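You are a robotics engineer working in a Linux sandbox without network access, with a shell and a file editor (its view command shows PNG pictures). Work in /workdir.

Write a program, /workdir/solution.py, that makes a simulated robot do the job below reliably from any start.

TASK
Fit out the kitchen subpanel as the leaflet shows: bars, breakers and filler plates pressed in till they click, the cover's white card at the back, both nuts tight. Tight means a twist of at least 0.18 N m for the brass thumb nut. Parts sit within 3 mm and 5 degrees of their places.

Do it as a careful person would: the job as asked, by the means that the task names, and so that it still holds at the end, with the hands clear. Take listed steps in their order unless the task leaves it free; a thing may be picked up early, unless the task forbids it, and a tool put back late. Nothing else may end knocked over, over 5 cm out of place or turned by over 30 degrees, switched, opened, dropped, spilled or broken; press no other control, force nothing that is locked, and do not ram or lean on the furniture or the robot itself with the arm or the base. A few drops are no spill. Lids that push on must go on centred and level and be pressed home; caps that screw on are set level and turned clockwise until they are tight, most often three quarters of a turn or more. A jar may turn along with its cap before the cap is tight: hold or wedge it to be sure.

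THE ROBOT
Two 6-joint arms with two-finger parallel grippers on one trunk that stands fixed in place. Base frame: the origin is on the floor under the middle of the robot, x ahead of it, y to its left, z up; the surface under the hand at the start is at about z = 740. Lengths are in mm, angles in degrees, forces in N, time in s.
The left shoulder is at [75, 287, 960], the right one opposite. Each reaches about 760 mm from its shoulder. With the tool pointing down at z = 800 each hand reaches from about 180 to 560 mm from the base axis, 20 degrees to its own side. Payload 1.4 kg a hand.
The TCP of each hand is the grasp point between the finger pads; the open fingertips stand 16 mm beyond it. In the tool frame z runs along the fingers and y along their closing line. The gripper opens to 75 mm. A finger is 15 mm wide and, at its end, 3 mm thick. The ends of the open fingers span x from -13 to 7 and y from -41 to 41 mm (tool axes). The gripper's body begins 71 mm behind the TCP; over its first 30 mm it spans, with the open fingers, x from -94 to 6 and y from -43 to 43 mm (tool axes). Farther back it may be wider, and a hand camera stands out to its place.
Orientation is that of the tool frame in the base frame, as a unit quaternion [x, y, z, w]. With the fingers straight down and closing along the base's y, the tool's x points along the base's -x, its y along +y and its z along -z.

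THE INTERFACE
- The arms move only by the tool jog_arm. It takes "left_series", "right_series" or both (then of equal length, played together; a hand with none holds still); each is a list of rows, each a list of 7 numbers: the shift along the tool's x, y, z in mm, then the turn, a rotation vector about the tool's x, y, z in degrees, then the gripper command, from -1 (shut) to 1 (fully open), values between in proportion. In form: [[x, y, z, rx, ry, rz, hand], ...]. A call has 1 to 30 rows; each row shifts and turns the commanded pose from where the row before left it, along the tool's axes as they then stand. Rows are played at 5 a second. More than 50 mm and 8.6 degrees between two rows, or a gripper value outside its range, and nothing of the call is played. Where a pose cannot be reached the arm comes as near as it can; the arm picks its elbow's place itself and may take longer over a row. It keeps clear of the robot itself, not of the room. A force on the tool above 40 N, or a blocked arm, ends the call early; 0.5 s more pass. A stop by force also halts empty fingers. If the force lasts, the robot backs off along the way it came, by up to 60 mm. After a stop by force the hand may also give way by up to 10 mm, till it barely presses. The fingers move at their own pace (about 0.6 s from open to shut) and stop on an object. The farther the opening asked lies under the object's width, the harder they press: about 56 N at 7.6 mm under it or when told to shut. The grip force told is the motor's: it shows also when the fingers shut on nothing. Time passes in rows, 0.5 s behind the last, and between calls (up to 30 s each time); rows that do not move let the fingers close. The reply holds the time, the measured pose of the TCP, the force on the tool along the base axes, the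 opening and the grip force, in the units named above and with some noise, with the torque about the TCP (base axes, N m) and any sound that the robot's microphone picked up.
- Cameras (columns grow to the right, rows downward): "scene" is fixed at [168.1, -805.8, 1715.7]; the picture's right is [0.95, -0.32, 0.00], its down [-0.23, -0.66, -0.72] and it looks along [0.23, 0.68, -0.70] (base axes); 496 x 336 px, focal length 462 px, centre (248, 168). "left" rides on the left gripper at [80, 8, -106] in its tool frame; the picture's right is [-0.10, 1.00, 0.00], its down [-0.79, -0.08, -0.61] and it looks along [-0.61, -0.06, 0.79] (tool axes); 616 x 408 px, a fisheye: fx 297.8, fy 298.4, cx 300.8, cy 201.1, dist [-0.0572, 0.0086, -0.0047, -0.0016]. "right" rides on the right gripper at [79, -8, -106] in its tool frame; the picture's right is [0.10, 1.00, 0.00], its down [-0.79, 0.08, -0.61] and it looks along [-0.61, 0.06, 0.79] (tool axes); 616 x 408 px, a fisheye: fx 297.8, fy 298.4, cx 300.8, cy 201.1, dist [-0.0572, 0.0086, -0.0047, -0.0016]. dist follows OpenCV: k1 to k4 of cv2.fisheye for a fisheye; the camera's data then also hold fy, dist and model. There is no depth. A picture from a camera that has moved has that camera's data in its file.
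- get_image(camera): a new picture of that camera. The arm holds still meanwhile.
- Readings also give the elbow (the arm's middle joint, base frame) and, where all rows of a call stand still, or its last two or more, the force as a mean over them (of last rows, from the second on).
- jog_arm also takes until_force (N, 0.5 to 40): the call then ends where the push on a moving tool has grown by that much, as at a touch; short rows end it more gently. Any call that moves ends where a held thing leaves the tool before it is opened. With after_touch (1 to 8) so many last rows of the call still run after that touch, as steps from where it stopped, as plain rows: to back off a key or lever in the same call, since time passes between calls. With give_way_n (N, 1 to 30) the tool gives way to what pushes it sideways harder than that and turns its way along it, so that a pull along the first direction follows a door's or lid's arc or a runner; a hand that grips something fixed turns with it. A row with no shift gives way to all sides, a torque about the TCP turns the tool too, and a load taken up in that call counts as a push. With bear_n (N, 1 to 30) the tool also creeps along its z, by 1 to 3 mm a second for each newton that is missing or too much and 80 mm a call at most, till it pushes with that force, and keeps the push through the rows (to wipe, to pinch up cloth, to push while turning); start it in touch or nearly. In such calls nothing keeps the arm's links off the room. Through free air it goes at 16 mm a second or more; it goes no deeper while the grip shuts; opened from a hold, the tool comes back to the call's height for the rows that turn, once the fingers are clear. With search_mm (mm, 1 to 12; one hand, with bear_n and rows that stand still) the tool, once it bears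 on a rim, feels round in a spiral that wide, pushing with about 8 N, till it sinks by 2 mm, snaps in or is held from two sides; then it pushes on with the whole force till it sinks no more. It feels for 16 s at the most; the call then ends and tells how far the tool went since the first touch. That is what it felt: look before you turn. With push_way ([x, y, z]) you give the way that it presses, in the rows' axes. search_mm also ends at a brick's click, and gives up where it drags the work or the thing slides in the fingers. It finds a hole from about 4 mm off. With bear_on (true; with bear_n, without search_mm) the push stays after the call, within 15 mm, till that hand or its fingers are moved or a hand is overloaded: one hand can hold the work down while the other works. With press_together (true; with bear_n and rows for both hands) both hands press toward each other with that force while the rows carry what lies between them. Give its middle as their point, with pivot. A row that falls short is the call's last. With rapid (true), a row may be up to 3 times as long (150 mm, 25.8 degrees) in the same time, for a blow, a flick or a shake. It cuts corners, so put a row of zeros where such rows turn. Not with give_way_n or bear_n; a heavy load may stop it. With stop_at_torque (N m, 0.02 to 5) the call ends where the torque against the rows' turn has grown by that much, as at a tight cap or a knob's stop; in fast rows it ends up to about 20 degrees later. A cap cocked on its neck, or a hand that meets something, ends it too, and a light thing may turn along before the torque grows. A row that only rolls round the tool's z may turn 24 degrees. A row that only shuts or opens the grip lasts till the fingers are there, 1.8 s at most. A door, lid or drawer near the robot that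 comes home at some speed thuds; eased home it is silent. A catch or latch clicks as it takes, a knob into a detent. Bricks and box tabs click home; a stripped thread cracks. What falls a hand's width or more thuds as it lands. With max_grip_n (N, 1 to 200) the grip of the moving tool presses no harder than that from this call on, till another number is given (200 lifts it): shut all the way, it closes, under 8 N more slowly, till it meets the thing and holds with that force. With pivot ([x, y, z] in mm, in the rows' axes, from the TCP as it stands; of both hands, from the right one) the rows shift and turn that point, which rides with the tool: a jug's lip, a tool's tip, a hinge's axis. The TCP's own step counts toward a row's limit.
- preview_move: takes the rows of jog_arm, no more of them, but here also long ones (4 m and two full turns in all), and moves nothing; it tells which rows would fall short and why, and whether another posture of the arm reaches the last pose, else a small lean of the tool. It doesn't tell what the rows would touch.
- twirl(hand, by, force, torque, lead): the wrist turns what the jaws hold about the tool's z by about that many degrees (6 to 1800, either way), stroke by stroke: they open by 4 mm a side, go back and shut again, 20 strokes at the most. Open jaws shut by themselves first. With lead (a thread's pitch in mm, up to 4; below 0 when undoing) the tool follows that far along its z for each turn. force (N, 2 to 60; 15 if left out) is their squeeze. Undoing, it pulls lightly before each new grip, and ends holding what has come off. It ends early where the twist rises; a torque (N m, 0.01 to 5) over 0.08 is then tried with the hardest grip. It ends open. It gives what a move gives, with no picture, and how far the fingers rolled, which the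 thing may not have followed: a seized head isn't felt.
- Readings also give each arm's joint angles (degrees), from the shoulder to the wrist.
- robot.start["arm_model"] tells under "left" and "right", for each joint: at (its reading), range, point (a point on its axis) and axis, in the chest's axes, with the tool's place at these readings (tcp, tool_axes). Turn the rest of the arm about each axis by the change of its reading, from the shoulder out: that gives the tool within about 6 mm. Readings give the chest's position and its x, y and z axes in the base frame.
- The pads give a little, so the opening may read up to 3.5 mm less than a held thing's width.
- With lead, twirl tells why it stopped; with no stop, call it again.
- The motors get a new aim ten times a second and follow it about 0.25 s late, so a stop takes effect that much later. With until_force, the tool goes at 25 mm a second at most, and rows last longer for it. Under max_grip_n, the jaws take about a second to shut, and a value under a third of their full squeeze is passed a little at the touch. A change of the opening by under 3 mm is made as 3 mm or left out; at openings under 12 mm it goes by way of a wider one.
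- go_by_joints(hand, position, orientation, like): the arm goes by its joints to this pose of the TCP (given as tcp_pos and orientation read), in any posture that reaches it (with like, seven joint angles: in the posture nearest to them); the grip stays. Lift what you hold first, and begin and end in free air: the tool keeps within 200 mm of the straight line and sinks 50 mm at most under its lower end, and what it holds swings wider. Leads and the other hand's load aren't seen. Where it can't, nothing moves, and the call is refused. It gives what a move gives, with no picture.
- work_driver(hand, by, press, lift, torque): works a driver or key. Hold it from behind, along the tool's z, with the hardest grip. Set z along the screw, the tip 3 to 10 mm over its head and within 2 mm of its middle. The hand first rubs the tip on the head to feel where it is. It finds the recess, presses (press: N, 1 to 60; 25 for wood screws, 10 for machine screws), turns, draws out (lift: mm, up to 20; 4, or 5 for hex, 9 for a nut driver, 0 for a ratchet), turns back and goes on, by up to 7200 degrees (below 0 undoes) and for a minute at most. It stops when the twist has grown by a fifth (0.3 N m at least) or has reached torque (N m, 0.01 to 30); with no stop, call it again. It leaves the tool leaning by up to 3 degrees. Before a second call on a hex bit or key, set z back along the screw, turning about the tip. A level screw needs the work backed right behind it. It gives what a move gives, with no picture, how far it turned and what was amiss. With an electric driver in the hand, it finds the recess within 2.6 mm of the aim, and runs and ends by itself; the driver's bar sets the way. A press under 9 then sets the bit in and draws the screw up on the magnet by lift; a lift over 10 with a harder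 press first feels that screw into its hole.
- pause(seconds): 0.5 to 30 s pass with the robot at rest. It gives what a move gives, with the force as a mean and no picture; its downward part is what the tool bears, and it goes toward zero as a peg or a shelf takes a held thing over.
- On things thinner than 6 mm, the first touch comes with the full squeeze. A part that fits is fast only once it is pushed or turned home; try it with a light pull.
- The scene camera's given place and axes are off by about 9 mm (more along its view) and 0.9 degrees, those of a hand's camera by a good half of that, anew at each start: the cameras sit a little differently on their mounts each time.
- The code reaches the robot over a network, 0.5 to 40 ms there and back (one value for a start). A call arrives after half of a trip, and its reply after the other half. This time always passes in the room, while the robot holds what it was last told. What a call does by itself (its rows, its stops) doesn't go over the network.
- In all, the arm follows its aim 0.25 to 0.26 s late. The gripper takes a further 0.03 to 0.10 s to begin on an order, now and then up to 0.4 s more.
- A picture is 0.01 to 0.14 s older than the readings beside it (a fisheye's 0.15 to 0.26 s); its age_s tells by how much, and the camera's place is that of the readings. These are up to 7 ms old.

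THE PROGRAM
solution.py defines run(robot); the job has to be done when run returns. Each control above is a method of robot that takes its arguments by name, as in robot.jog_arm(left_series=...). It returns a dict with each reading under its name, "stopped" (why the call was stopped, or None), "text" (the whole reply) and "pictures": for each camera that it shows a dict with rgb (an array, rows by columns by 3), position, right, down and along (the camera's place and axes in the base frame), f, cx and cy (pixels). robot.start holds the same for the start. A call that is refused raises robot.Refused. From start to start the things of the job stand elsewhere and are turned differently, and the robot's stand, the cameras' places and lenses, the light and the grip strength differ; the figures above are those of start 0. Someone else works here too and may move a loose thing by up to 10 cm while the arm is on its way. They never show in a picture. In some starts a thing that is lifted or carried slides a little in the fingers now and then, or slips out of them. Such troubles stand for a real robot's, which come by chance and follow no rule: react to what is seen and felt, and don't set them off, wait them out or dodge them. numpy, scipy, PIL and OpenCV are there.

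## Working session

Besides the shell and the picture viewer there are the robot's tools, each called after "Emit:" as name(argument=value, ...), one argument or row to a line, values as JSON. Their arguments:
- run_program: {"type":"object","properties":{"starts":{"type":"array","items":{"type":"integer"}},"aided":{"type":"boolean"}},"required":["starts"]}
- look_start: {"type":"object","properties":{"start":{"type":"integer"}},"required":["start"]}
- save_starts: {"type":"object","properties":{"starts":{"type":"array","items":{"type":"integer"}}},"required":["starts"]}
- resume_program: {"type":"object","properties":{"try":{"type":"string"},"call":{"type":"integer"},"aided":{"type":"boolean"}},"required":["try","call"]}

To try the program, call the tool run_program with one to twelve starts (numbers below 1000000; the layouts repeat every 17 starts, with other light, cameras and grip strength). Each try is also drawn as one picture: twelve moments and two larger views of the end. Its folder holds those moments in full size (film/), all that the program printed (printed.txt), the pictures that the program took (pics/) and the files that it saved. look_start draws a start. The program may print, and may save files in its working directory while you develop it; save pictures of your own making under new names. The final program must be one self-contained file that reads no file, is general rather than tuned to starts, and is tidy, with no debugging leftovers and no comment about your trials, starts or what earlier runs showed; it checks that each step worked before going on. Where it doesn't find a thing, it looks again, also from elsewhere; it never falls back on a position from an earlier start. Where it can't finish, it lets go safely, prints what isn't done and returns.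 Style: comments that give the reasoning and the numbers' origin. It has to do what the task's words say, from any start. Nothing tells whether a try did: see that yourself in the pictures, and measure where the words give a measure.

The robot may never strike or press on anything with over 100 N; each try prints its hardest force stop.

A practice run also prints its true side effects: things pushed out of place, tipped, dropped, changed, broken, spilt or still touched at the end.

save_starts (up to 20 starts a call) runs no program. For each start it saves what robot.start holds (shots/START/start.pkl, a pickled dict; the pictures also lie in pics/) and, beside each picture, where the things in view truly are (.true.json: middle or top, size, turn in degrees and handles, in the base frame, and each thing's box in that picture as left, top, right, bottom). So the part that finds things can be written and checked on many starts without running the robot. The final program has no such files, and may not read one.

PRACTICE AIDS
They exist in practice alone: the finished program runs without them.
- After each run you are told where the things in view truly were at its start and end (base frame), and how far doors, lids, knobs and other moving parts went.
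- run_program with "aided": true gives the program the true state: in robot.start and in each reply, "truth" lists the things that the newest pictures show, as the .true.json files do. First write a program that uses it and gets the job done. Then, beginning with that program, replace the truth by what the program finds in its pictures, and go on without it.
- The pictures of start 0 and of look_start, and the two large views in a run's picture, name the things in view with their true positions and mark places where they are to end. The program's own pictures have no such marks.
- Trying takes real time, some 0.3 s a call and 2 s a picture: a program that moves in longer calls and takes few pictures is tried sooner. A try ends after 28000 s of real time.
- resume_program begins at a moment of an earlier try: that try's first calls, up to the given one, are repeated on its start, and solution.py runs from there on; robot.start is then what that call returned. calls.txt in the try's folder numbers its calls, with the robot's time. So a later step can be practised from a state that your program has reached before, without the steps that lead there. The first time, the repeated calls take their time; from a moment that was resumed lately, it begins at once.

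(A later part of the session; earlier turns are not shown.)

```bash
cd /workdir; ls; ls tools runs v | head -150; cat runs/006_start5/log.txt
```

```text
pics
runs
shots
solution.py
start0
tools
v
runs:
002_start6
003_start8
004_start9
005_start2
005_start5
006_start5

tools:
armfit.py
armfit2.py
ba.py
base.py
crops.py
dev0.py
eng.py
fit0.py
kin0.py
leaf.py
models.py
mont.py
rect.py
t1.py
t2.py
t3.py
t4.py

v:
a.png
b.png
c.png
cams.pkl
dim.json
poses.pkl
left go [400. 480. 900.] err [-3.7  0.2  2.6] [-0.34 -0.23  0.  ] F [-4.0, -2.1, -0.7] None t 2.7 margin 20 []
left go [470. 590. 800.] err [-1.1  0.2 -0.4] [0.16 0.25 0.34] F [-3.6, -2.1, 0.7] None t 4.9 margin 49 []
right go [ 400. -330.  930.] err [-1.4 -0.7  2.4] [ 0.23 -0.11  0.  ] F [-4.1, 1.0, -2.2] None t 6.6 margin 18 []
right go [ 520. -380.  830.] err [-3.6  0.7  1.3] [0.14 0.07 0.21] F [-6.2, 0.4, -0.2] None t 8.1 margin 44 []
grip 1 75.0 0.1 9.3
grip 0.5 56.0 0.1 10.7
grip 0 38.0 0.0 12.0
grip -0.5 19.0 0.0 13.4
grip -1 0.0 42.1 14.8
grip 1 74.8 0.1 16.4
grip 1 75.0 0.1 17.5
grip 0.5 56.0 0.1 18.9
grip 0 38.0 0.1 20.3
grip -0.5 19.0 0.2 21.6
grip -1 0.0 42.2 23.0
grip 1 74.8 0.1 24.8
left go [400. 450. 900.] err [-1.9  2.1 -4.3] [ 0.34  0.46 -0.34] F [-3.5, -1.4, -1.6] None t 26.9 margin 21 []
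left go [420. 400. 880.] err [-0.3  0.8  2.9] [ 0.   -0.46  0.  ] F [-0.6, -0.1, -0.4] None t 27.9 margin 25 []
step 0 0.5 [-0.8  0.5  3. ] [-0.13 -0.75  0.43 -0.12 -0.11 -0.24] [0.8, -0.4, -0.1]
step 0 0.5 [-1.9  0.2  1.1] [-0.14 -0.67  0.78 -0.3  -0.17 -0.26] [-0.7, -0.5, -0.2]
step 0 0.5 [-1.5 -0.2  1. ] [-0.09 -0.59  0.68 -0.28 -0.17 -0.09] [-1.2, -1.0, -0.6]
step 0 0.5 [-1.3  0.1  1.2] [-0.13 -0.65  0.71 -0.37 -0.19 -0.13] [-1.5, -0.6, 0.8]
step 0 0.5 [-1.8  0.1  1.2] [-0.15 -0.76  0.89 -0.43 -0.19 -0.15] [-1.9, -0.7, 0.6]
step 0 0.5 [-1.1 -0.4  0.9] [-0.   -0.65  0.78 -0.47 -0.08 -0.12] [0.8, 0.4, 0.9]
step 0 0.5 [-1.9  0.1  1. ] [-0.11 -0.8   1.01 -0.54 -0.08 -0.11] [-1.5, 0.0, 0.0]
step 0 0.5 [-0.5  0.4  1. ] [-0.1  -0.48  0.48 -0.34 -0.08 -0.1 ] [-2.9, -0.4, -0.3]
step 0 -0.5 [0.  0.4 1. ] [-0.09 -0.36  0.3  -0.27 -0.08 -0.09] [-1.7, -0.5, -0.9]
step 0 -0.5 [0.7 0.4 0.8] [-0.06 -0.2   0.07 -0.21 -0.08 -0.06] [0.0, 0.3, 0.4]
step 0 -0.5 [1.  0.3 0.8] [-0.04 -0.14 -0.03 -0.17 -0.08 -0.04] [-0.2, -0.8, 0.2]
step 0 -0.5 [1.5 0.3 0.8] [-0.02 -0.03 -0.21 -0.1  -0.08 -0.02] [-1.3, 0.2, 0.2]
step 0 -0.5 [ 0.8  0.2 -0.1] [-0.07 -0.   -0.01 -0.18 -0.17 -0.07] [0.9, 0.7, 0.1]
step 0 -0.5 [1.  0.1 0. ] [-0.04  0.14 -0.25  0.02 -0.14 -0.04] [0.9, -0.2, 0.8]
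step 0 -0.5 [ 0.7  0.5 -0.8] [-0.1   0.26 -0.23 -0.   -0.11  0.01] [2.3, 1.1, 0.6]
step 0 -0.5 [ 0.1  0.6 -1.4] [-0.16  0.41 -0.29  0.16 -0.17 -0.04] [0.4, 0.3, -0.2]
step 0 -0.5 [ 0.5  0.6 -1.4] [-0.14  0.5  -0.43  0.21 -0.17 -0.03] [1.6, 0.4, -0.4]
step 0 -0.5 [-0.3 -0.2 -0.9] [-0.06  0.25 -0.15  0.18 -0.17  0.05] [1.5, 0.1, -0.5]
step 0 -0.5 [-0.1 -0.6 -1.8] [ 0.01  0.32 -0.05  0.01 -0.17  0.01] [-2.0, -0.8, -0.8]
step 0 -0.5 [ 0.2  0.  -1.6] [-0.07  0.41 -0.24  0.11 -0.17  0.04] [4.5, 1.0, -0.5]
step 0 2 [-0.7 -1.2 -1.3] [ 0.06  0.01  0.3  -0.15 -0.2   0.06] [-5.4, -1.6, -1.7]
step 0 2 [0.5 0.7 0.3] [-0.12 -0.2   0.19 -0.32 -0.08 -0.01] [-1.9, -1.4, -1.1]
step 0 -1 [1.4 0.9 0.4] [-0.12  0.01 -0.17 -0.17 -0.08 -0.  ] [-2.0, -1.0, -0.9]
step 0 -1 [-0.4  0.3 -2. ] [-0.14  0.2   0.16 -0.2  -0.19 -0.03] [1.3, -0.1, 0.2]
step 1 0.5 [-0.5 -0.2 -2. ] [-0.07  0.26  0.08 -0.07 -0.17  0.05] [0.7, 0.4, 0.8]
step 1 0.5 [-0.7 -0.3 -1.9] [-0.06  0.21  0.15 -0.08 -0.17  0.05] [-0.8, 0.1, -0.1]
step 1 0.5 [-0.8 -0.8 -1.8] [ 0.    0.15  0.21 -0.09 -0.17  0.12] [0.6, 0.1, 0.6]
step 1 0.5 [-0.8 -1.3 -1.7] [ 0.07  0.12  0.24 -0.09 -0.17  0.18] [0.1, -0.6, 0.0]
step 1 0.5 [-0.9 -0.6 -1.7] [-0.03  0.14  0.22 -0.08 -0.17  0.09] [0.6, -1.0, 0.2]
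step 1 0.5 [-0.9 -1.1 -1.7] [ 0.04  0.11  0.26 -0.09 -0.17  0.15] [0.2, -0.5, -0.3]
step 1 0.5 [ 0.5 -1.1 -0.6] [ 0.11  0.11 -0.04 -0.04 -0.11  0.22] [0.0, -0.1, -1.0]
step 1 0.5 [-0.1 -1.2 -1.3] [ 0.1   0.01  0.29 -0.27 -0.11  0.21] [2.6, 0.1, 1.0]
step 1 -0.5 [-0.4 -0.7 -1.4] [ 0.03  0.09  0.2  -0.15 -0.08  0.15] [0.9, -0.9, 0.3]
step 1 -0.5 [-0.5 -0.6 -0.9] [ 0.02 -0.07  0.32 -0.22 -0.11  0.02] [-2.7, -1.0, -0.2]
step 1 -0.5 [-0.7 -0.2 -0.8] [-0.03  0.01  0.18 -0.06 -0.08 -0.03] [1.9, -0.4, -0.8]
step 1 -0.5 [-0.7  0.3 -0.8] [-0.1   0.04  0.14 -0.04 -0.08 -0.1 ] [0.2, -0.4, 0.2]
step 1 -0.5 [-0.7  0.8 -0.8] [-0.16  0.07  0.09 -0.03 -0.08 -0.16] [0.9, 0.1, 0.2]
step 1 -0.5 [-0.8  0.5 -0.7] [-0.13  0.03  0.14 -0.03 -0.08 -0.13] [1.4, -0.2, -0.6]
step 1 -0.5 [-0.6  0.6 -0.7] [-0.13  0.07  0.06  0.   -0.08 -0.13] [-0.5, -0.6, -0.9]
step 1 -0.5 [-0.6  1.1 -0.7] [-0.2   0.1   0.02  0.02 -0.08 -0.2 ] [0.5, 0.1, -0.5]
step 1 -0.5 [-1.3  0.9 -1.2] [-0.23  0.1   0.16  0.02 -0.17 -0.23] [0.9, 0.9, -0.3]
step 1 -0.5 [-1.2  1.1 -1.3] [-0.25  0.14  0.12  0.02 -0.17 -0.25] [1.0, 0.2, -0.3]
step 1 -0.5 [-1.2  1.5 -1.3] [-0.31  0.16  0.09  0.03 -0.17 -0.31] [1.3, 0.6, 0.2]
step 1 -0.5 [-0.9  0.6 -1.3] [-0.18  0.18  0.06  0.04 -0.17 -0.18] [1.0, 0.3, -0.3]
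step 1 2 [-1.3  0.4 -1.4] [-0.2  -0.02  0.38 -0.19 -0.19  0.03] [3.4, 0.2, 1.0]
step 1 2 [-0.9 -1.1 -0.9] [ 0.07 -0.07  0.34 -0.13 -0.08  0.19] [-1.5, -1.0, -1.5]
step 1 -1 [ 0.1 -0.9 -0.9] [ 0.07 -0.06  0.29 -0.31 -0.14  0.07] [0.5, -0.1, 0.4]
step 1 -1 [-0.2  0.4 -0.8] [-0.1   0.05  0.11 -0.13 -0.11 -0.1 ] [-0.3, -0.9, -0.6]
step 2 0.5 [ 0.1  0.2 -0.4] [-0.07  0.08 -0.04 -0.02 -0.11 -0.07] [-2.8, -1.1, -0.4]
step 2 0.5 [ 0.3  0.3 -0.9] [-0.09  0.05  0.12 -0.25 -0.14 -0.09] [-1.4, -0.3, -0.2]
step 2 0.5 [ 0.3 -0.6 -1. ] [ 0.06  0.11  0.06 -0.14 -0.11 -0.06] [-5.3, -1.1, -1.7]
step 2 0.5 [ 0.5  0.  -0.9] [-0.04  0.07  0.07 -0.23 -0.14 -0.04] [-0.7, -0.4, -0.4]
step 2 0.5 [ 0.6  0.  -1.4] [-0.04  0.12  0.11 -0.32 -0.14 -0.04] [-0.4, -0.6, 0.2]
step 2 0.5 [ 0.1 -0.2 -1.1] [-0.01  0.09  0.11 -0.17 -0.11 -0.01] [-0.8, -0.6, -0.6]
step 2 0.5 [ 0.2 -0.1 -1.7] [-0.02  0.15  0.15 -0.28 -0.11 -0.02] [-0.5, 0.9, -1.2]
step 2 0.5 [ 0.  -0.2 -2. ] [-0.01  0.23  0.12 -0.21 -0.08 -0.01] [1.1, 0.4, -1.1]
step 2 -0.5 [-0.3  0.3 -1.5] [-0.08  0.16  0.11 -0.13 -0.08 -0.08] [-0.1, 0.1, -0.1]
step 2 -0.5 [-0.3  0.3 -1. ] [-0.08  0.14  0.03 -0.03 -0.08 -0.08] [0.0, 0.9, 0.6]
step 2 -0.5 [-0.7  0.  -0.9] [-0.06  0.03  0.18 -0.07 -0.08 -0.06] [5.3, 1.5, 0.0]
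step 2 -0.5 [-0.8  0.2 -0.7] [-0.13  0.03  0.13  0.   -0.19 -0.13] [1.0, 0.3, 0.5]
step 2 -0.5 [-1.  0. -1.] [-0.1   0.11  0.11  0.07 -0.17 -0.1 ] [1.2, 0.1, 0.1]
step 2 -0.5 [-1.   0.  -0.5] [-0.1   0.08  0.03  0.17 -0.17 -0.1 ] [1.8, 0.0, -0.2]
step 2 -0.5 [-0.6  0.1 -0.3] [-0.07  0.03  0.05  0.06 -0.08 -0.07] [-1.3, -0.3, -0.8]
step 2 -0.5 [-0.7  0.1  0.3] [-0.07 -0.03 -0.    0.17 -0.08 -0.07] [0.4, -0.4, -0.2]
step 2 -0.5 [-0.8 -0.2 -0.3] [-0.04 -0.15  0.3  -0.13 -0.11 -0.04] [0.6, 0.5, 0.6]
step 2 -0.5 [-0.4 -0.1  0.1] [-0.06 -0.18  0.25 -0.15 -0.14 -0.06] [1.8, 0.5, 0.3]
step 2 -0.5 [-0.4 -0.1  0.6] [-0.06 -0.21  0.18 -0.05 -0.14 -0.06] [0.3, 0.3, -0.2]
step 2 -0.5 [-0.4 -0.1  1.1] [-0.04 -0.13 -0.05  0.21 -0.11 -0.04] [0.9, 0.8, 1.0]
step 2 2 [-0.7 -0.2 -0.7] [-0.04 -0.1   0.33 -0.2  -0.11 -0.04] [0.2, -0.3, 0.7]
step 2 2 [-0.3  0.1 -0.9] [-0.07  0.01  0.19 -0.17 -0.11 -0.07] [-1.1, 0.5, -0.8]
step 2 -1 [-0.2  0.1  0. ] [-0.06 -0.01  0.02  0.02 -0.11 -0.06] [-1.7, -0.6, -0.1]
step 2 -1 [0.4 0.5 0.6] [-0.12 -0.11 -0.   -0.08 -0.17 -0.12] [-0.5, 0.1, 0.5]
right go [ 400. -330.  930.] err [-2.5 -1.5 -2.3] [-0.23  0.    0.  ] F [4.6, -1.5, -0.4] None t 82.4 margin 18 []
right go [ 380. -170.  960.] err [ 1.1 -1.5  0.9] [0.51 0.18 0.18] F [4.1, -1.2, 1.8] None t 85.5 margin 27 []
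left go [400.  60. 940.] err [-2.3  0.5  0.4] [ 0.46 -0.11  0.  ] F [-6.2, 5.0, -2.2] None t 87.9 margin 5 []
left go [400.  60. 940.] err [ 0.2 -0.3 -1. ] [ 0.24  0.24 -0.32] F [2.5, -2.9, 0.8] None t 90.9 margin 7 []
left go [400.  60. 940.] err [-0.8  0.  -1.6] [ 0.5  -0.1  -0.13] F [-2.5, 2.0, -1.9] None t 93.0 margin 9 []
left go [400.  60. 940.] err [-1.5 -1.2 -2.8] [   0.1    -0.46 -141.9 ] F [1.4, -1.5, 0.3] None t 94.0 margin 12 []
```

```bash
cd /workdir; cat tools/base.py tools/dev0.py tools/eng.py tools/models.py
```

```text
import numpy as np, cv2, pickle, json
from scipy.spatial.transform import Rotation as Rot
def rx(a):
    c,s=np.cos(np.radians(a)),np.sin(np.radians(a));return np.array([[1,0,0],[0,c,-s],[0,s,c]])
def ry(a):
    c,s=np.cos(np.radians(a)),np.sin(np.radians(a));return np.array([[c,0,s],[0,1,0],[-s,0,c]])
def rz(a):
    c,s=np.cos(np.radians(a)),np.sin(np.radians(a));return np.array([[c,-s,0],[s,c,0],[0,0,1]])
def pose(R=None,p=(0,0,0)):
    T=np.eye(4)
    if R is not None:T[:3,:3]=R
    T[:3,3]=p;return T
def inv(T): return pose(T[:3,:3].T,-T[:3,:3].T@T[:3,3])
DOWN=np.diag([-1.,1,-1])
def down(p,yaw=0,pitch=0): return pose(rz(yaw)@ry(-pitch)@DOWN,p)
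SIDE={'left':1,'right':-1}
def ik(side,T):
    s=SIDE[side];R=T[:3,:3]
    W=T[:3,3]+R@[-44,0,-166.3]-[60,300*s,960]
    a1=np.degrees(np.arctan2(W[1],W[0]))
    M=rz(-a1)@R@DOWN
    pit,a6,a7=Rot.from_matrix(M).as_euler('YXZ',degrees=True)
    P=np.array([np.hypot(W[0],W[1])-20,0,W[2]])+ry(pit)@[0,0,74]
    L1,L2=264,np.hypot(245,60);d=np.hypot(P[0],P[2])
    c=(L1*L1+L2*L2-d*d)/(2*L1*L2)
    if abs(c)>1: return None
    el=np.degrees(np.arccos(c))
    q2=np.degrees(np.arctan2(P[0],P[2]))-np.degrees(np.arccos((L1*L1+d*d-L2*L2)/(2*L1*d)))
    q4=90+(90+np.degrees(np.arctan2(60,245))-el)
    q5=90+pit-q2-(q4-90)
    return np.array([-s*a1,q2,0,q4,q5,90+s*a6,s*a7])
LO=np.array([-148,-88,-1e9,2,-88,2,-118]);HI=np.array([173,118,1e9,175,88,178,118])
def margin(side,T):
    q=ik(side,T)
    if q is None: return -99
    return float(min((q-LO).min(),(HI-q).min()))
def tool(r,side): return pose(Rot.from_quat(r[side+'_orientation']).as_matrix(),r[side+'_tcp_pos'])
def campose(p): return pose(Rot.from_matrix(np.array([p['right'],p['down'],p['along']]).T).as_matrix(),p['position'])
def project(p,Pc):
    Pc=np.asarray(Pc,float)
    if p.get('model')=='fisheye':
        r=np.hypot(Pc[...,0],Pc[...,1])+1e-9;th=np.arctan2(r,Pc[...,2]);k=p['dist'];t2=th*th
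        d=th*(1+t2*(k[0]+t2*(k[1]+t2*(k[2]+t2*k[3]))))/r
        return np.stack([p['cx']+p['f']*d*Pc[...,0],p['cy']+p['fy']*d*Pc[...,1]],-1)
    return np.stack([p['cx']+p['f']*Pc[...,0]/Pc[...,2],p['cy']+p['f']*Pc[...,1]/Pc[...,2]],-1)
def rays(p,uv):
    uv=np.asarray(uv,float)
    x=(uv[...,0]-p['cx'])/p['f'];y=(uv[...,1]-p['cy'])/p.get('fy',p['f'])
    if p.get('model')=='fisheye':
        d=np.hypot(x,y)+1e-12;th=d.copy();k=p['dist']
        for _ in range(12):
            t2=th*th;th=np.minimum(d/(1+t2*(k[0]+t2*(k[1]+t2*(k[2]+t2*k[3])))),1.45)
        return np.stack([x/d*np.sin(th),y/d*np.sin(th),np.cos(th)],-1)
    v=np.stack([x,y,np.ones_like(x)],-1);return v/np.linalg.norm(v,axis=-1,keepdims=True)
def app(T,P): return np.asarray(P,float)@T[:3,:3].T+T[:3,3]
def onplane(p,uv,z,C=None):
    C=campose(p) if C is None else C
    d=rays(p,uv)@C[:3,:3].T
    return C[:3,3]+d*((z-C[2,3])/d[...,2])[...,None]
def start(s): return pickle.load(open(f'/workdir/shots/{s}/start.pkl','rb'))
def truth(s):
    T={}
    for c in ['scene','left','right']:
        for t in json.load(open(f'/workdir/shots/{s}/pics/000_{c}.true.json'))['things']:
            T[(t['name'],tuple(t['centre']))]=t
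    return list(T.values())
class Arm:
    def __init__(s,robot,side):
        s.robot=robot;s.side=side;s.r=robot.start;s.cmd=tool(s.r,side);s.g=1.0
    @property
    def T(s): return tool(s.r,s.side)
    def rows(s,A,B,step=40,turn=8):
        D=inv(A)@B;rv=Rot.from_matrix(D[:3,:3]).as_rotvec()
        n=int(max(1,np.ceil(np.linalg.norm(D[:3,3])/step),np.ceil(np.degrees(np.linalg.norm(rv))/turn)))
        out=[];prev=np.eye(4)
        for i in range(1,n+1):
            cur=pose(Rot.from_rotvec(rv*i/n).as_matrix(),D[:3,3]*i/n);d=inv(prev)@cur;prev=cur
            out.append([*map(float,d[:3,3]),*map(float,Rot.from_matrix(d[:3,:3]).as_rotvec(degrees=True)),s.g])
        return out
    def go(s,B,step=40,**k):
        if margin(s.side,B)<2: print('UNREACH',B[:3,3]);return False
        rows=s.rows(s.cmd,B,step)
        for i in range(0,len(rows),30):
            s.r=s.robot.jog_arm(**{s.side+'_series':rows[i:i+30]},**k)
        s.cmd=B
        D=inv(B)@s.T
        print(s.side,'go',np.round(B[:3,3]),'err',np.round(s.T[:3,3]-B[:3,3],1),np.round(Rot.from_matrix(D[:3,:3]).as_rotvec(degrees=True),2),'F',s.r[s.side+'_ft_force'],s.r['stopped'],'t',s.r['t'],'margin',round(margin(s.side,B)),list(s.r['pictures']))
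    def pic(s):
        r=s.robot.get_image(camera=s.side);return r
from base import *
from scipy.spatial import ConvexHull
MATS=['any','wood','black','grey','white','steel','copper','brass','red','green','blue','yellow','hand']
M={m:i for i,m in enumerate(MATS)}
def box(m,x,y,z):
    x,y,z=[(-a,a) if np.isscalar(a) else a for a in (x,y,z)]
    return m,np.array([(a,b,c) for a in x for b in y for c in z],float)
def rod(m,x,y,r,z,n=8,r2=None):
    a=(np.arange(n)+.5)*2*np.pi/n;k=2/(1+np.cos(np.pi/n))
    return m,np.array([(x+k*q*np.cos(t),y+k*q*np.sin(t),h) for h,q in zip(z,(r,r2 or r)) for t in a])
class Shape:
    def __init__(s,solids,step=2.0):
        s.V=np.vstack([v for _,v in solids]);planes=[];first=[];mat=[];E=[];off=0
        for k,(m,v) in enumerate(solids):
            h=ConvexHull(v);eq=h.equations
            u=np.unique(np.round(eq,5)+0.0,axis=0)
            first.append(sum(map(len,planes)));planes.append(u);mat.append(M[m])
            for f,(tri,nb) in enumerate(zip(h.simplices,h.neighbors)):
                for j in range(3):
                    if nb[j]>f and eq[f,:3]@eq[nb[j],:3]<.9999:
                        a,b=np.delete(tri,j);L=np.linalg.norm(v[a]-v[b]);n=max(1,int(L/(step if L<80 else 2*step)))
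                        for t in (np.arange(n)+.5)/n: E.append((a+off,b+off,t,k,*eq[f,:3],*eq[nb[j],:3]))
            off+=len(v)
        s.planes=np.vstack(planes).astype(np.float32);s.first=np.array(first);s.mat=np.array(mat)
        s.solid_of=np.repeat(np.arange(len(first)),[len(p) for p in planes])
        E=np.array(E);a,b,t=E[:,0].astype(int),E[:,1].astype(int),E[:,2:3]
        P=s.V[a]*(1-t)+s.V[b]*t
        keep=s.depth(P)>-.03
        s.a,s.b,s.t,s.P,s.solid=a[keep],b[keep],t[keep],P[keep],E[keep,3].astype(int)
        s.n1,s.n2=E[keep,4:7],E[keep,7:10]
        d=s.V[s.b]-s.V[s.a];s.tan=d/np.linalg.norm(d,axis=1,keepdims=True)
        s.lo,s.hi=s.V.min(0),s.V.max(0);s.mid=(s.lo+s.hi)/2;s.radius=np.linalg.norm(s.V-s.mid,axis=1).max()
    def depth(s,P):
        d=P.astype(np.float32)@s.planes[:,:3].T+s.planes[:,3]
        return np.maximum.reduceat(d,s.first,axis=1).min(1)
    def cast(s,o,D):
        den=s.planes[:,:3]@D.T.astype(np.float32);den[den==0]=1e-9
        t=-(s.planes[:,:3]@o.astype(np.float32)+s.planes[:,3])[:,None]/den
        tin=np.where(den<0,t,np.float32(-1e9))
        near=np.maximum.reduceat(tin,s.first,axis=0);far=np.minimum.reduceat(np.where(den>0,t,np.float32(1e9)),s.first,axis=0)
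        near[(near>far)|(near<0)]=np.inf
        k=near.argmin(0);d=near[k,np.arange(len(D))]
        face=np.where(s.solid_of[:,None]==k,tin,np.float32(-2e9)).argmax(0)
        return d,k,face
class Thing:
    def __init__(s,name,shape,T): s.name,s.shape,s.T=name,shape,T
def cast(o,D,things):
    n=len(D);depth=np.full(n,np.inf);who=np.full(n,-1);mat=np.zeros(n,int);nrm=np.zeros((n,3))
    for i,th in enumerate(things):
        c=app(th.T,th.shape.mid)-o;L=c@c-th.shape.radius**2
        sel=np.arange(n) if L<0 else np.flatnonzero(D@c>np.sqrt(L))
        if not len(sel): continue
        R=th.T[:3,:3];d,k,f=th.shape.cast((o-th.T[:3,3])@R,D[sel]@R)
        b=d<depth[sel];j=sel[b];depth[j]=d[b];who[j]=i;mat[j]=th.shape.mat[k[b]];nrm[j]=th.shape.planes[f[b],:3]@R.T
    return depth,who,mat,nrm
def visible(p,C,th,things,mask=None,nmax=500):
    s=th.shape;Tc=inv(C)@th.T;R=Tc[:3,:3];Pc=app(Tc,s.P)
    v=Pc/np.linalg.norm(Pc,axis=1,keepdims=True)
    f1,f2=((s.n1@R.T)*v).sum(1)<0,((s.n2@R.T)*v).sum(1)<0
    uv=project(p,Pc);h,w=p['rgb'].shape[:2]
    ok=(f1|f2)&~(f1&f2&((s.n1*s.n2).sum(1)>.6))&(uv[:,0]>4)&(uv[:,0]<w-5)&(uv[:,1]>4)&(uv[:,1]<h-5)&(v[:,2]>.5)
    i=np.flatnonzero(ok)
    if mask is not None: i=i[mask[uv[i,1].astype(int),uv[i,0].astype(int)]]
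    if len(i)>2*nmax: i=i[np.random.default_rng(0).permutation(len(i))[:2*nmax]]
    uv=uv[i];t=project(p,Pc[i]+.5*s.tan[i]@R.T)-uv;tl=np.linalg.norm(t,axis=1,keepdims=True)+1e-9;t/=tl
    n=np.stack([-t[:,1],t[:,0]],1)
    offs=np.array([-2.2,-.4,.4,2.2])
    D=rays(p,uv[None]+offs[:,None,None]*n).reshape(-1,3)@C[:3,:3].T
    d,who,mat,nrm=[a.reshape(4,len(i),*a.shape[1:]) for a in cast(C[:3,3],D,things)]
    dist=np.linalg.norm(Pc[i],axis=1);me=things.index(th)
    on=(who==me)&(np.abs(d-dist)<4)
    def same(a,b): return (mat[a]==mat[b])&((nrm[a]*nrm[b]).sum(1)>.6)&(who[a]==who[b])|((who[a]<0)&(who[b]<0))
    with np.errstate(invalid='ignore'):
        ok=(on[1]|on[2])&(d[1:3].min(0)>dist-4)&(~same(1,2)|(np.abs(d[1]-d[2])>5))&(tl[:,0]*dist/p['f']>.2)
    clean=same(0,1)&same(2,3)
    return dict(i=i[ok],uv=uv[ok],n=n[ok],ma=mat[1][ok],mb=mat[2][ok],clean=clean[ok])
def sample(img,uv):
    uv=uv.astype(np.float32);sh=uv.shape[:-1];uv=uv.reshape(-1,sh[-1],2)
    out=cv2.remap(img,uv[...,0],uv[...,1],cv2.INTER_LINEAR,borderMode=cv2.BORDER_REPLICATE)
    return out.reshape(*sh,*img.shape[2:])
def profile(img,e,reach):
    s=np.arange(-reach-1,reach+1.01,.5);t=np.stack([e['n'][:,1],-e['n'][:,0]],1)
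    pr=sum(sample(img,e['uv'][:,None]+s[None,:,None]*e['n'][:,None]+k*t[:,None]) for k in (-1,0,1))/3
    return s,pr
def peaks(img,e,reach):
    s,pr=profile(img,e,reach)
    g=np.linalg.norm(pr[:,2:]-pr[:,:-2],axis=2)
    a,b,c=g[:,:-2],g[:,1:-1],g[:,2:]
    pos=s[2:-2]+.25*(a-c)/np.minimum(a-2*b+c,-1e-6)
    return pos,np.where((b>=a)&(b>c),b,0)
def overlay(p,C,things,mask=None,z=2,all_things=None):
    im=cv2.resize(p['rgb'][...,::-1],None,fx=z,fy=z,interpolation=cv2.INTER_CUBIC)
    im=(255*(im/255.)**.8).astype(np.uint8)
    for th in things:
        e=visible(p,C,th,all_things or things,mask,5000)
        for u in e['uv']:
            x,y=np.round((u+.5)*z-.5).astype(int);im[y,x]=(255,0,255)
            if z>2: im[y:y+2,x:x+2]=(255,0,255)
    return im
def expm(d,about=np.zeros(3)):
    R=Rot.from_rotvec(d[3:]).as_matrix();return pose(R,d[:3]+about-R@about)
from eng import *
DIM=dict(H=55,wall=2,floor=2,plx=96,ply=39,plz=6,railx=98,raily0=38.6,raily1=42,railz=13,busx=95,busy0=17,busy1=35,busz=8,stabt=.9,staby0=19,staby1=33,stabz=19,
 gx=39,gy=-64,nx=55,ny=64,pinr=2,pinz=11,sx=118,sy=88,sr=2.8,brx=103,bry=73,pitch=19,
 bw=9,bh=44,capy=22,capw=9,caph=59,hx=6,hy0=6,hy1=13,scy=-30,scr=3.5,tz0=27,tz1=36,tx=4.5,dw=18.5,dhx=15,
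 ear=6,mid=11,midx=33,midy=8,blkx=32,blky=6,blkz=21,nmidx=49,nblkx=48,hole=2.4,
 fx=9,fy=24.5,fz=7,fpx=8,fpy=21,nutr=12.8,nutz=16,nuth=3,
 ct=2,wx=96,wy=23,kx=118,kr=7,kr2=9,kz=21,hr=4,cdx=96,cdy0=31,cdy1=83,lx0=-10,lx1=70,ly0=-85,ly1=-50,
 cz=9,ribh=17,ribl=25)
def enclosure(d):
    g=type('D',(),d);H=g.H;w=g.wall
    S=[box('grey',135,105,(0,g.floor)),box('grey',135,(105-w,105),(0,H)),box('grey',135,(-105,w-105),(0,H)),box('grey',(135-w,135),105,(0,H)),box('grey',(-135,w-135),105,(0,H)),
       box('black',g.plx,g.ply,(1,g.plz)),box('black',g.railx,(g.raily0,g.raily1),(1,g.railz)),box('black',g.railx,(-g.raily1,-g.raily0),(1,g.railz)),box('copper',g.busx,(g.busy0,g.busy1),(3,g.busz))]
    S+=[box('copper',(x-g.stabt,x+g.stabt),(g.staby0,g.staby1),(4,g.stabz)) for x in (np.arange(10)-4.5)*g.pitch]
    for k in (-1,1):
        S+=[rod('green',k*g.gx,g.gy,g.pinr,(1,g.pinz)),rod('white',k*g.nx,g.ny,g.pinr,(1,g.pinz)),rod('steel',k*g.sx,k*g.sy,g.sr,(H-1,71)),box('grey',(k*g.brx,k*134),(k*g.bry,k*104),(H-3,H))]
    return S
def breaker(d,col):
    g=type('D',(),d);dbl=col=='black';w=g.dw if dbl else g.bw
    S=[box('black',w,38,(0,g.bh)),box(col,w-g.bw+g.capw,g.capy,(g.bh-1,g.caph)),box(col,g.dhx if dbl else g.hx,(g.hy0,g.hy1),(g.caph-1,67))]
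    for x in ((-9.5,9.5) if dbl else (0,)):
        S+=[rod('brass',x,g.scy,g.scr,(g.bh-1,g.bh+1)),box('brass',(x-g.tx,x+g.tx),(-38.1,-37),(g.tz0,g.tz1))]
    return S
def bar(d,col):
    g=type('D',(),d);n=col=='white';L=63 if n else 47
    S=[box(col,L,8,(0,g.ear)),box(col,g.nmidx if n else g.midx,g.midy,(1,g.mid)),box('steel' if n else 'copper',g.nblkx if n else g.blkx,g.blky,(g.mid-1,g.blkz))]
    S+=[rod('black',k*(g.nx if n else g.gx),0,g.hole,(-.05,g.ear+.05)) for k in (-1,1)]
    return S
def filler(d):
    g=type('D',(),d);return [box('white',g.fx,g.fy,(g.fz,15)),box('white',g.fpx,g.fpy,(0,g.fz+1))]
def nut(d):
    g=type('D',(),d);return [rod('brass',0,0,g.nutr,(0,g.nutz),24),rod('black',0,0,g.nuth,(-.05,g.nutz+.05))]
def cover(d):
    g=type('D',(),d);z=(0,g.ct)
    S=[box('grey',139,(g.wy,109),z),box('grey',139,(-109,-g.wy),z),box('grey',(g.wx,139),109,z),box('grey',(-139,-g.wx),109,z),box('white',g.cdx,(g.cdy0,g.cdy1),(1,g.ct+.1)),box('yellow',(g.lx0,g.lx1),(g.ly0,g.ly1),(1,g.ct+.1))]
    for k in (-1,1): S+=[rod('black',k*g.kx,0,g.kr,(1,g.kz+1),16),rod('black',k*g.kx,0,g.kr2,(g.kz,26),16),rod('any',k*g.sx,k*g.sy,g.hr,(-.05,g.ct+.05),12)]
    return S
def carrier(d):
    g=type('D',(),d);return [box('wood',155,125,(0,g.cz))]
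def solids(name,d):
    if 'enclosure' in name: return enclosure(d)
    if 'cover' in name: return cover(d)
    if 'carrier' in name: return carrier(d)
    if 'breaker' in name: return breaker(d,name.split()[0])
    if 'bar' in name: return bar(d,name.split()[0])
    if 'filler' in name: return filler(d)
    return nut(d)
def truth_things(tr,d,cache=None):
    out=[];cache={} if cache is None else cache
    for t in tr:
        if t['tilt']>2: continue
        if t['name'] not in cache: cache[t['name']]=Shape(solids(t['name'],d))
        yaw=t['yaw']+(90 if 'carrier' in t['name'] else 0)
        sh=cache[t['name']]
        if 'carrier' in t['name']: yaw=t['yaw'];sh=Shape([box('wood',125,155,(0,d['cz']))])
        out.append(Thing(t['name'],sh,pose(rz(yaw),[*t['centre'][:2],t['foot_top_z'][0]])))
    return out
```

View /workdir/start0/pics/000_scene.png

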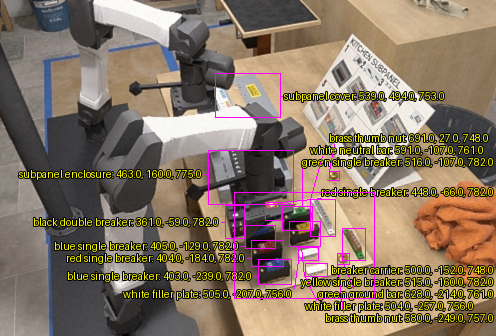

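```bash
cd /workdir; cat v/dim.json; cat tools/fit0.py; cat tools/armfit2.py; cat tools/mont.py; ls runs/006_start5 runs/006_start5/pics
```

```text
{"H": 53.75667197447308, "wall": 2, "floor": -0.15010328996584096, "plx": 98.30765898276533, "ply": 39.173714082048875, "plz": 6.495165352519738, "railx": 98.59773545233269, "raily0": 39.70457338239596, "raily1": 43.27001971107246, "railz": 12.55762443066294, "busx": 94.41219620344178, "busy0": 15.79942251500497, "busy1": 34.409133865302785, "busz": 7.267457378357933, "stabt": 0.8, "staby0": 18.414514891197918, "staby1": 31.864108130264462, "stabz": 15.727968623331304, "gx": 40.14259721819714, "gy": -66.33729230349964, "nx": 56.1500230850002, "ny": 66.64958819933068, "pinr": 1.8, "pinz": 7.717985262208249, "sx": 112, "sy": 80, "sr": 3, "brx": 100.16864141252316, "bry": 68.55272315622109, "pitch": 19, "bw": 8.63579137821688, "bh": 43.75859879703971, "capy": 20.850882578884704, "capw": 8.832128171332116, "caph": 57.59364066357489, "hx": 5.616575294699184, "hy0": 3.3186443455494854, "hy1": 10.65791216207391, "scy": -29.242715295088065, "scr": 3.680818158098126, "tz0": 24.9968584668544, "tz1": 36.61958427079294, "tx": 3.82109861347254, "dw": 18.171461659261954, "dhx": 15.024167267795825, "ear": 7.420076920059828, "mid": 12.716949730870965, "midx": 31.704083487408212, "midy": 7.666865522685777, "blkx": 30.103976750696567, "blky": 6.140278119422106, "blkz": 23.140707419592776, "nmidx": 47.57984855876247, "nblkx": 45.9976094365603, "hole": 2.2513268643473294, "fx": 8.745413310019703, "fy": 24.271675183377567, "fz": 6.966329885679827, "fpx": 8, "fpy": 21, "nutr": 12.64940113037278, "nutz": 16, "nuth": 2.909396743200936, "ct": 2.470444866475941, "wx": 95.31101321015404, "wy": 22.026469755100806, "kx": 119.77757071167126, "kr": 8.627774868553242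, "kr2": 10.622645341780823, "kz": 21.832965170381048, "hr": 4, "cdx": 95.19769210274794, "cdy0": 34.24148359556111, "cdy1": 83.024611112777, "lx0": -10.107543068323688, "lx1": 70.02052784498284, "ly0": -87.17956847998828, "ly1": -53.01947969891895, "cz": 7.69571909354705, "ribh": 17, "ribl": 25}from models import *
def hand_mask(side,grow=14):
    pts=np.array([(228,168),(236,190),(236,330),(305,330),(305,312),(385,305),(378,165),(385,160),(425,210),(465,255),(495,295),(488,335),(440,408),(180,408),(185,345),(130,300),(175,235)],float)
    if side=='right': pts[:,0]=601-pts[:,0]
    m=np.ones((408,616),np.uint8);cv2.fillPoly(m,[pts.astype(np.int32)],0)
    yy,xx=np.mgrid[:408,:616];m[np.hypot(xx-301,yy-201)>292]=0
    return cv2.erode(m,np.ones((2*grow+1,)*2,np.uint8))>0
def prep(p):
    if 'img' not in p: p['img']=cv2.GaussianBlur(p['rgb'].astype(np.float32),(0,0),.6)
    return p['img']
def jac(p,Pc):
    u=project(p,Pc)
    return np.stack([(project(p,Pc+e*.01)-u)/.01 for e in np.eye(3)],-1)
def coarse(p,C,things,mask,span=6):
    img=cv2.GaussianBlur(prep(p),(0,0),1.0)
    gx,gy=cv2.Sobel(img,-1,1,0)/8,cv2.Sobel(img,-1,0,1)/8
    G=[]
    for a in np.arange(8)*np.pi/8:
        g=np.linalg.norm(gx*np.cos(a)+gy*np.sin(a),axis=2);o=np.linalg.norm(gy*np.cos(a)-gx*np.sin(a),axis=2)
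        g=np.maximum(g-o,0);g=g/(g+3);g=cv2.GaussianBlur(g,(0,0),1.5);G.append((g-cv2.GaussianBlur(g,(0,0),10))*mask)
    G=np.array(G);uv=[];n=[];Pc=[]
    for th in things:
        e=visible(p,C,th,things,mask,250);k=(e['ma']!=e['mb']);uv.append(e['uv'][k]);n.append(e['n'][k]);Pc.append(app(inv(C)@th.T,th.shape.P[e['i'][k]]))
    uv,n,Pc=map(np.vstack,(uv,n,Pc));b=np.round(np.arctan2(n[:,1],n[:,0])/np.pi*8).astype(int)%8
    J=jac(p,Pc);Jr=np.stack([np.einsum('nij,nj->ni',J,np.cross(e,Pc)) for e in np.eye(3)],-1).astype(np.float32)
    g=np.radians(np.arange(-span,span+.1,.5));R=np.array(np.meshgrid(g,g,np.radians(np.arange(-4,4.1,1)),indexing='ij')).reshape(3,-1).astype(np.float32)
    U=np.round(uv[...,None]+Jr@R).astype(int)
    sc=G[b[:,None],np.clip(U[:,1],0,407),np.clip(U[:,0],0,615)].sum(0)
    return C@inv(pose(Rot.from_rotvec(R[:,sc.argmax()]).as_matrix()))
def measure(p,C,th,things,mask,sig,nmax=500):
    e=visible(p,C,th,things,mask,nmax)
    if len(e['i'])<3: return None
    pos,g=peaks(prep(p),e,int(np.ceil(2.5*sig))+1)
    sc=g/(g+12)*np.exp(-.5*(pos/sig/1.3)**2);k=sc.argmax(1);r=np.arange(len(k))
    e['d']=pos[r,k];e['g']=g[r,k]
    e['w']=(e['g']/(e['g']+12))**2*np.where(e['clean'],1,.3)*(e['g']>4)/(1+(e['d']/sig/.7)**2)
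    Pw=app(th.T,th.shape.P[e['i']]);Pc=app(inv(C),Pw)
    e['Pw']=Pw;e['Jw']=np.einsum('ni,nij->nj',e['n'],jac(p,Pc))@C[:3,:3].T
    return e
def fitcam(p,C,things,mask,sigs=(4,3,2,2,1.5,1,1,.7,.7)):
    for sig in sigs:
        H=np.diag([1/30**2]*3+[1/.1**2]*3);b=np.zeros(6);tot=0;good=0
        for th in things:
            e=measure(p,C,th,things,mask,sig,300)
            if e is None: continue
            J=-np.hstack([e['Jw'],np.cross(e['Pw']-C[:3,3],e['Jw'])]);H+=J.T@(J*e['w'][:,None]);b+=J.T@(e['w']*e['d'])
            tot+=len(J);good+=((np.abs(e['d'])<1)&(e['g']>5)).sum()
        C=expm(np.linalg.solve(H,b),C[:3,3])@C
    return C,good/max(tot,1),tot
from armfit import *
def chain2(side,q,L):
    s=SIDE[side];seg=np.array([[60,300*s,960],[20,0,0],[0,0,264],[245,0,60],[0,0,-74],[0,0,0],[-44,0,-166.3]],float)+L.reshape(7,3)
    ax=np.array([[0,0,-s],[0,1,0],[0,1,0],[0,1,0],[s,0,0],[0,0,s]],float)
    T=np.eye(4)
    for p,a,d in zip(seg,ax,q-Q0): T=T@pose(Rot.from_rotvec(a*np.radians(d)).as_matrix(),p)
    return T@pose(DOWN,seg[6])
for s,side in ((5,'left'),(5,'right'),(2,'right')):
    ks=[k for k,e in enumerate(logs[s]) if e['side']==side]
    X=np.array([logm(inv(tool(logs[s][k]['r'],side))@campose(logs[s][k]['pic'])) for k in ks]);Xm=X.mean(0);Mo=pose(Rot.from_rotvec(Xm[3:],degrees=True).as_matrix(),Xm[:3])
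    Qs=np.array([np.delete(ik(side,campose(logs[s][k]['pic'])@inv(Mo)),2) for k in ks]);Cs=[cams[s,k] for k in ks]
    Qr=np.array([np.delete(logs[s][k]['r'][side+'_joint angles'],2) for k in ks]);print('joint reading - ik',(Qr-Qs).mean(0),(Qr-Qs).std(0))
    G=np.array([grav(side,q) for q in Qs])
    Qc=[np.delete(ik(side,logs[s][k]['cmd']),2) for k in ks];Dir=[np.zeros(6)]
    for a,b in zip(ks[:-1],ks[1:]):
        A,B=logs[s][a]['cmd'],logs[s][b]['cmd'];D=inv(A)@B;st=Dir[-1].copy();prev=np.delete(ik(side,A),2)
        for t in np.linspace(0,1,30):
            q=np.delete(ik(side,A@pose(Rot.from_rotvec(Rot.from_matrix(D[:3,:3]).as_rotvec()*t).as_matrix(),D[:3,3]*t)),2);st=np.clip(st+(q-prev)/.6,-1,1);prev=q
        Dir.append(st)
    Dir=np.array(Dir);F=pose(None,[0,-40,170])
    def model(x,i,mode):
        q=Qs[i]+x[:6]+x[12:18]*G[i]+x[24:30]*Dir[i]
        L=np.zeros(21);L[:3]=x[30:33]
        if 'b' in mode: q=q+x[18:24]*np.tanh(G[i]/.05)
        if 'L' in mode: L[3:18]=x[42:57]
        if 's' in mode: q=q+x[36:42]*(Qs[i]-Qs.mean(0))/57
        T=chain2(side,q,L)@Mo@expm(np.r_[x[6:9],np.radians(x[9:12])])
        if 'B' in mode: T=expm(np.r_[0,0,0,np.radians(x[33:36])],np.array([60,300*SIDE[side],920]))@T
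        return T
    for mode in ('','b','L','s','B','bLsB'):
        def f(x): return np.r_[np.concatenate([logm(inv(model(x,i,mode)@F)@Cs[i]@F)*[2,2,1,4,4,4] for i in range(len(ks))]),x*np.r_[[.3]*6,[.2]*3,[1.5]*3,[2]*18,[.1]*3,[1]*9,[.3]*15]]
        r=least_squares(f,np.zeros(57),loss='soft_l1');R=r.fun[:-57].reshape(-1,6)/[2,2,1,4,4,4]
        print(s,side,mode.ljust(6),'cost %.0f'%r.cost,1.48*np.median(np.abs(R),0),'|',*[np.round(r.x[a:a+6],2) for a in range(0,57,6) if np.abs(r.x[a:a+6]).max()>1e-3])
        if mode=='' and s==2: print(R)
import sys,cv2,numpy as np
def mont(files,out,cols=2,scale=1.0):
    ims=[cv2.imread(f) if isinstance(f,str) else f for f in files]
    ims=[cv2.resize(i,None,fx=scale,fy=scale,interpolation=cv2.INTER_CUBIC) for i in ims]
    h=max(i.shape[0] for i in ims);w=max(i.shape[1] for i in ims)
    rows=(len(ims)+cols-1)//cols
    M=np.zeros((rows*h,cols*w,3),np.uint8)
    for k,i in enumerate(ims):
        r,c=divmod(k,cols);M[r*h:r*h+i.shape[0],c*w:c*w+i.shape[1]]=i
    cv2.imwrite(out,M)
if __name__=='__main__':
    mont(sys.argv[4:],sys.argv[1],int(sys.argv[2]),float(sys.argv[3]))
runs/006_start5:
calls.txt
film
film.png
log.pkl
log.txt
pics
printed.txt
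solution.py

runs/006_start5/pics:
000_left.json
000_left.png
000_right.json
000_right.png
000_scene.json
000_scene.png
007_left.json
007_left.png
009_left.json
009_left.png
012_left.json
012_left.png
014_left.json
014_left.png
016_left.json
016_left.png
020_right.json
020_right.png
022_right.json
022_right.png
024_right.json
024_right.png
026_right.json
026_right.png
029_right.json
029_right.png
120_right.json
120_right.png
123_right.json
123_right.png
125_right.json
125_right.png
127_right.json
127_right.png
```

```bash
cd /workdir; P=runs/006_start5/pics; python tools/mont.py v/a.png 2 1.3 $P/120_right.png $P/123_right.png $P/125_right.png $P/127_right.png; python tools/mont.py v/b.png 2 1.3 $P/007_left.png $P/009_left.png $P/012_left.png $P/014_left.png $P/016_left.png $P/020_right.png
```

```text
(no output)
```

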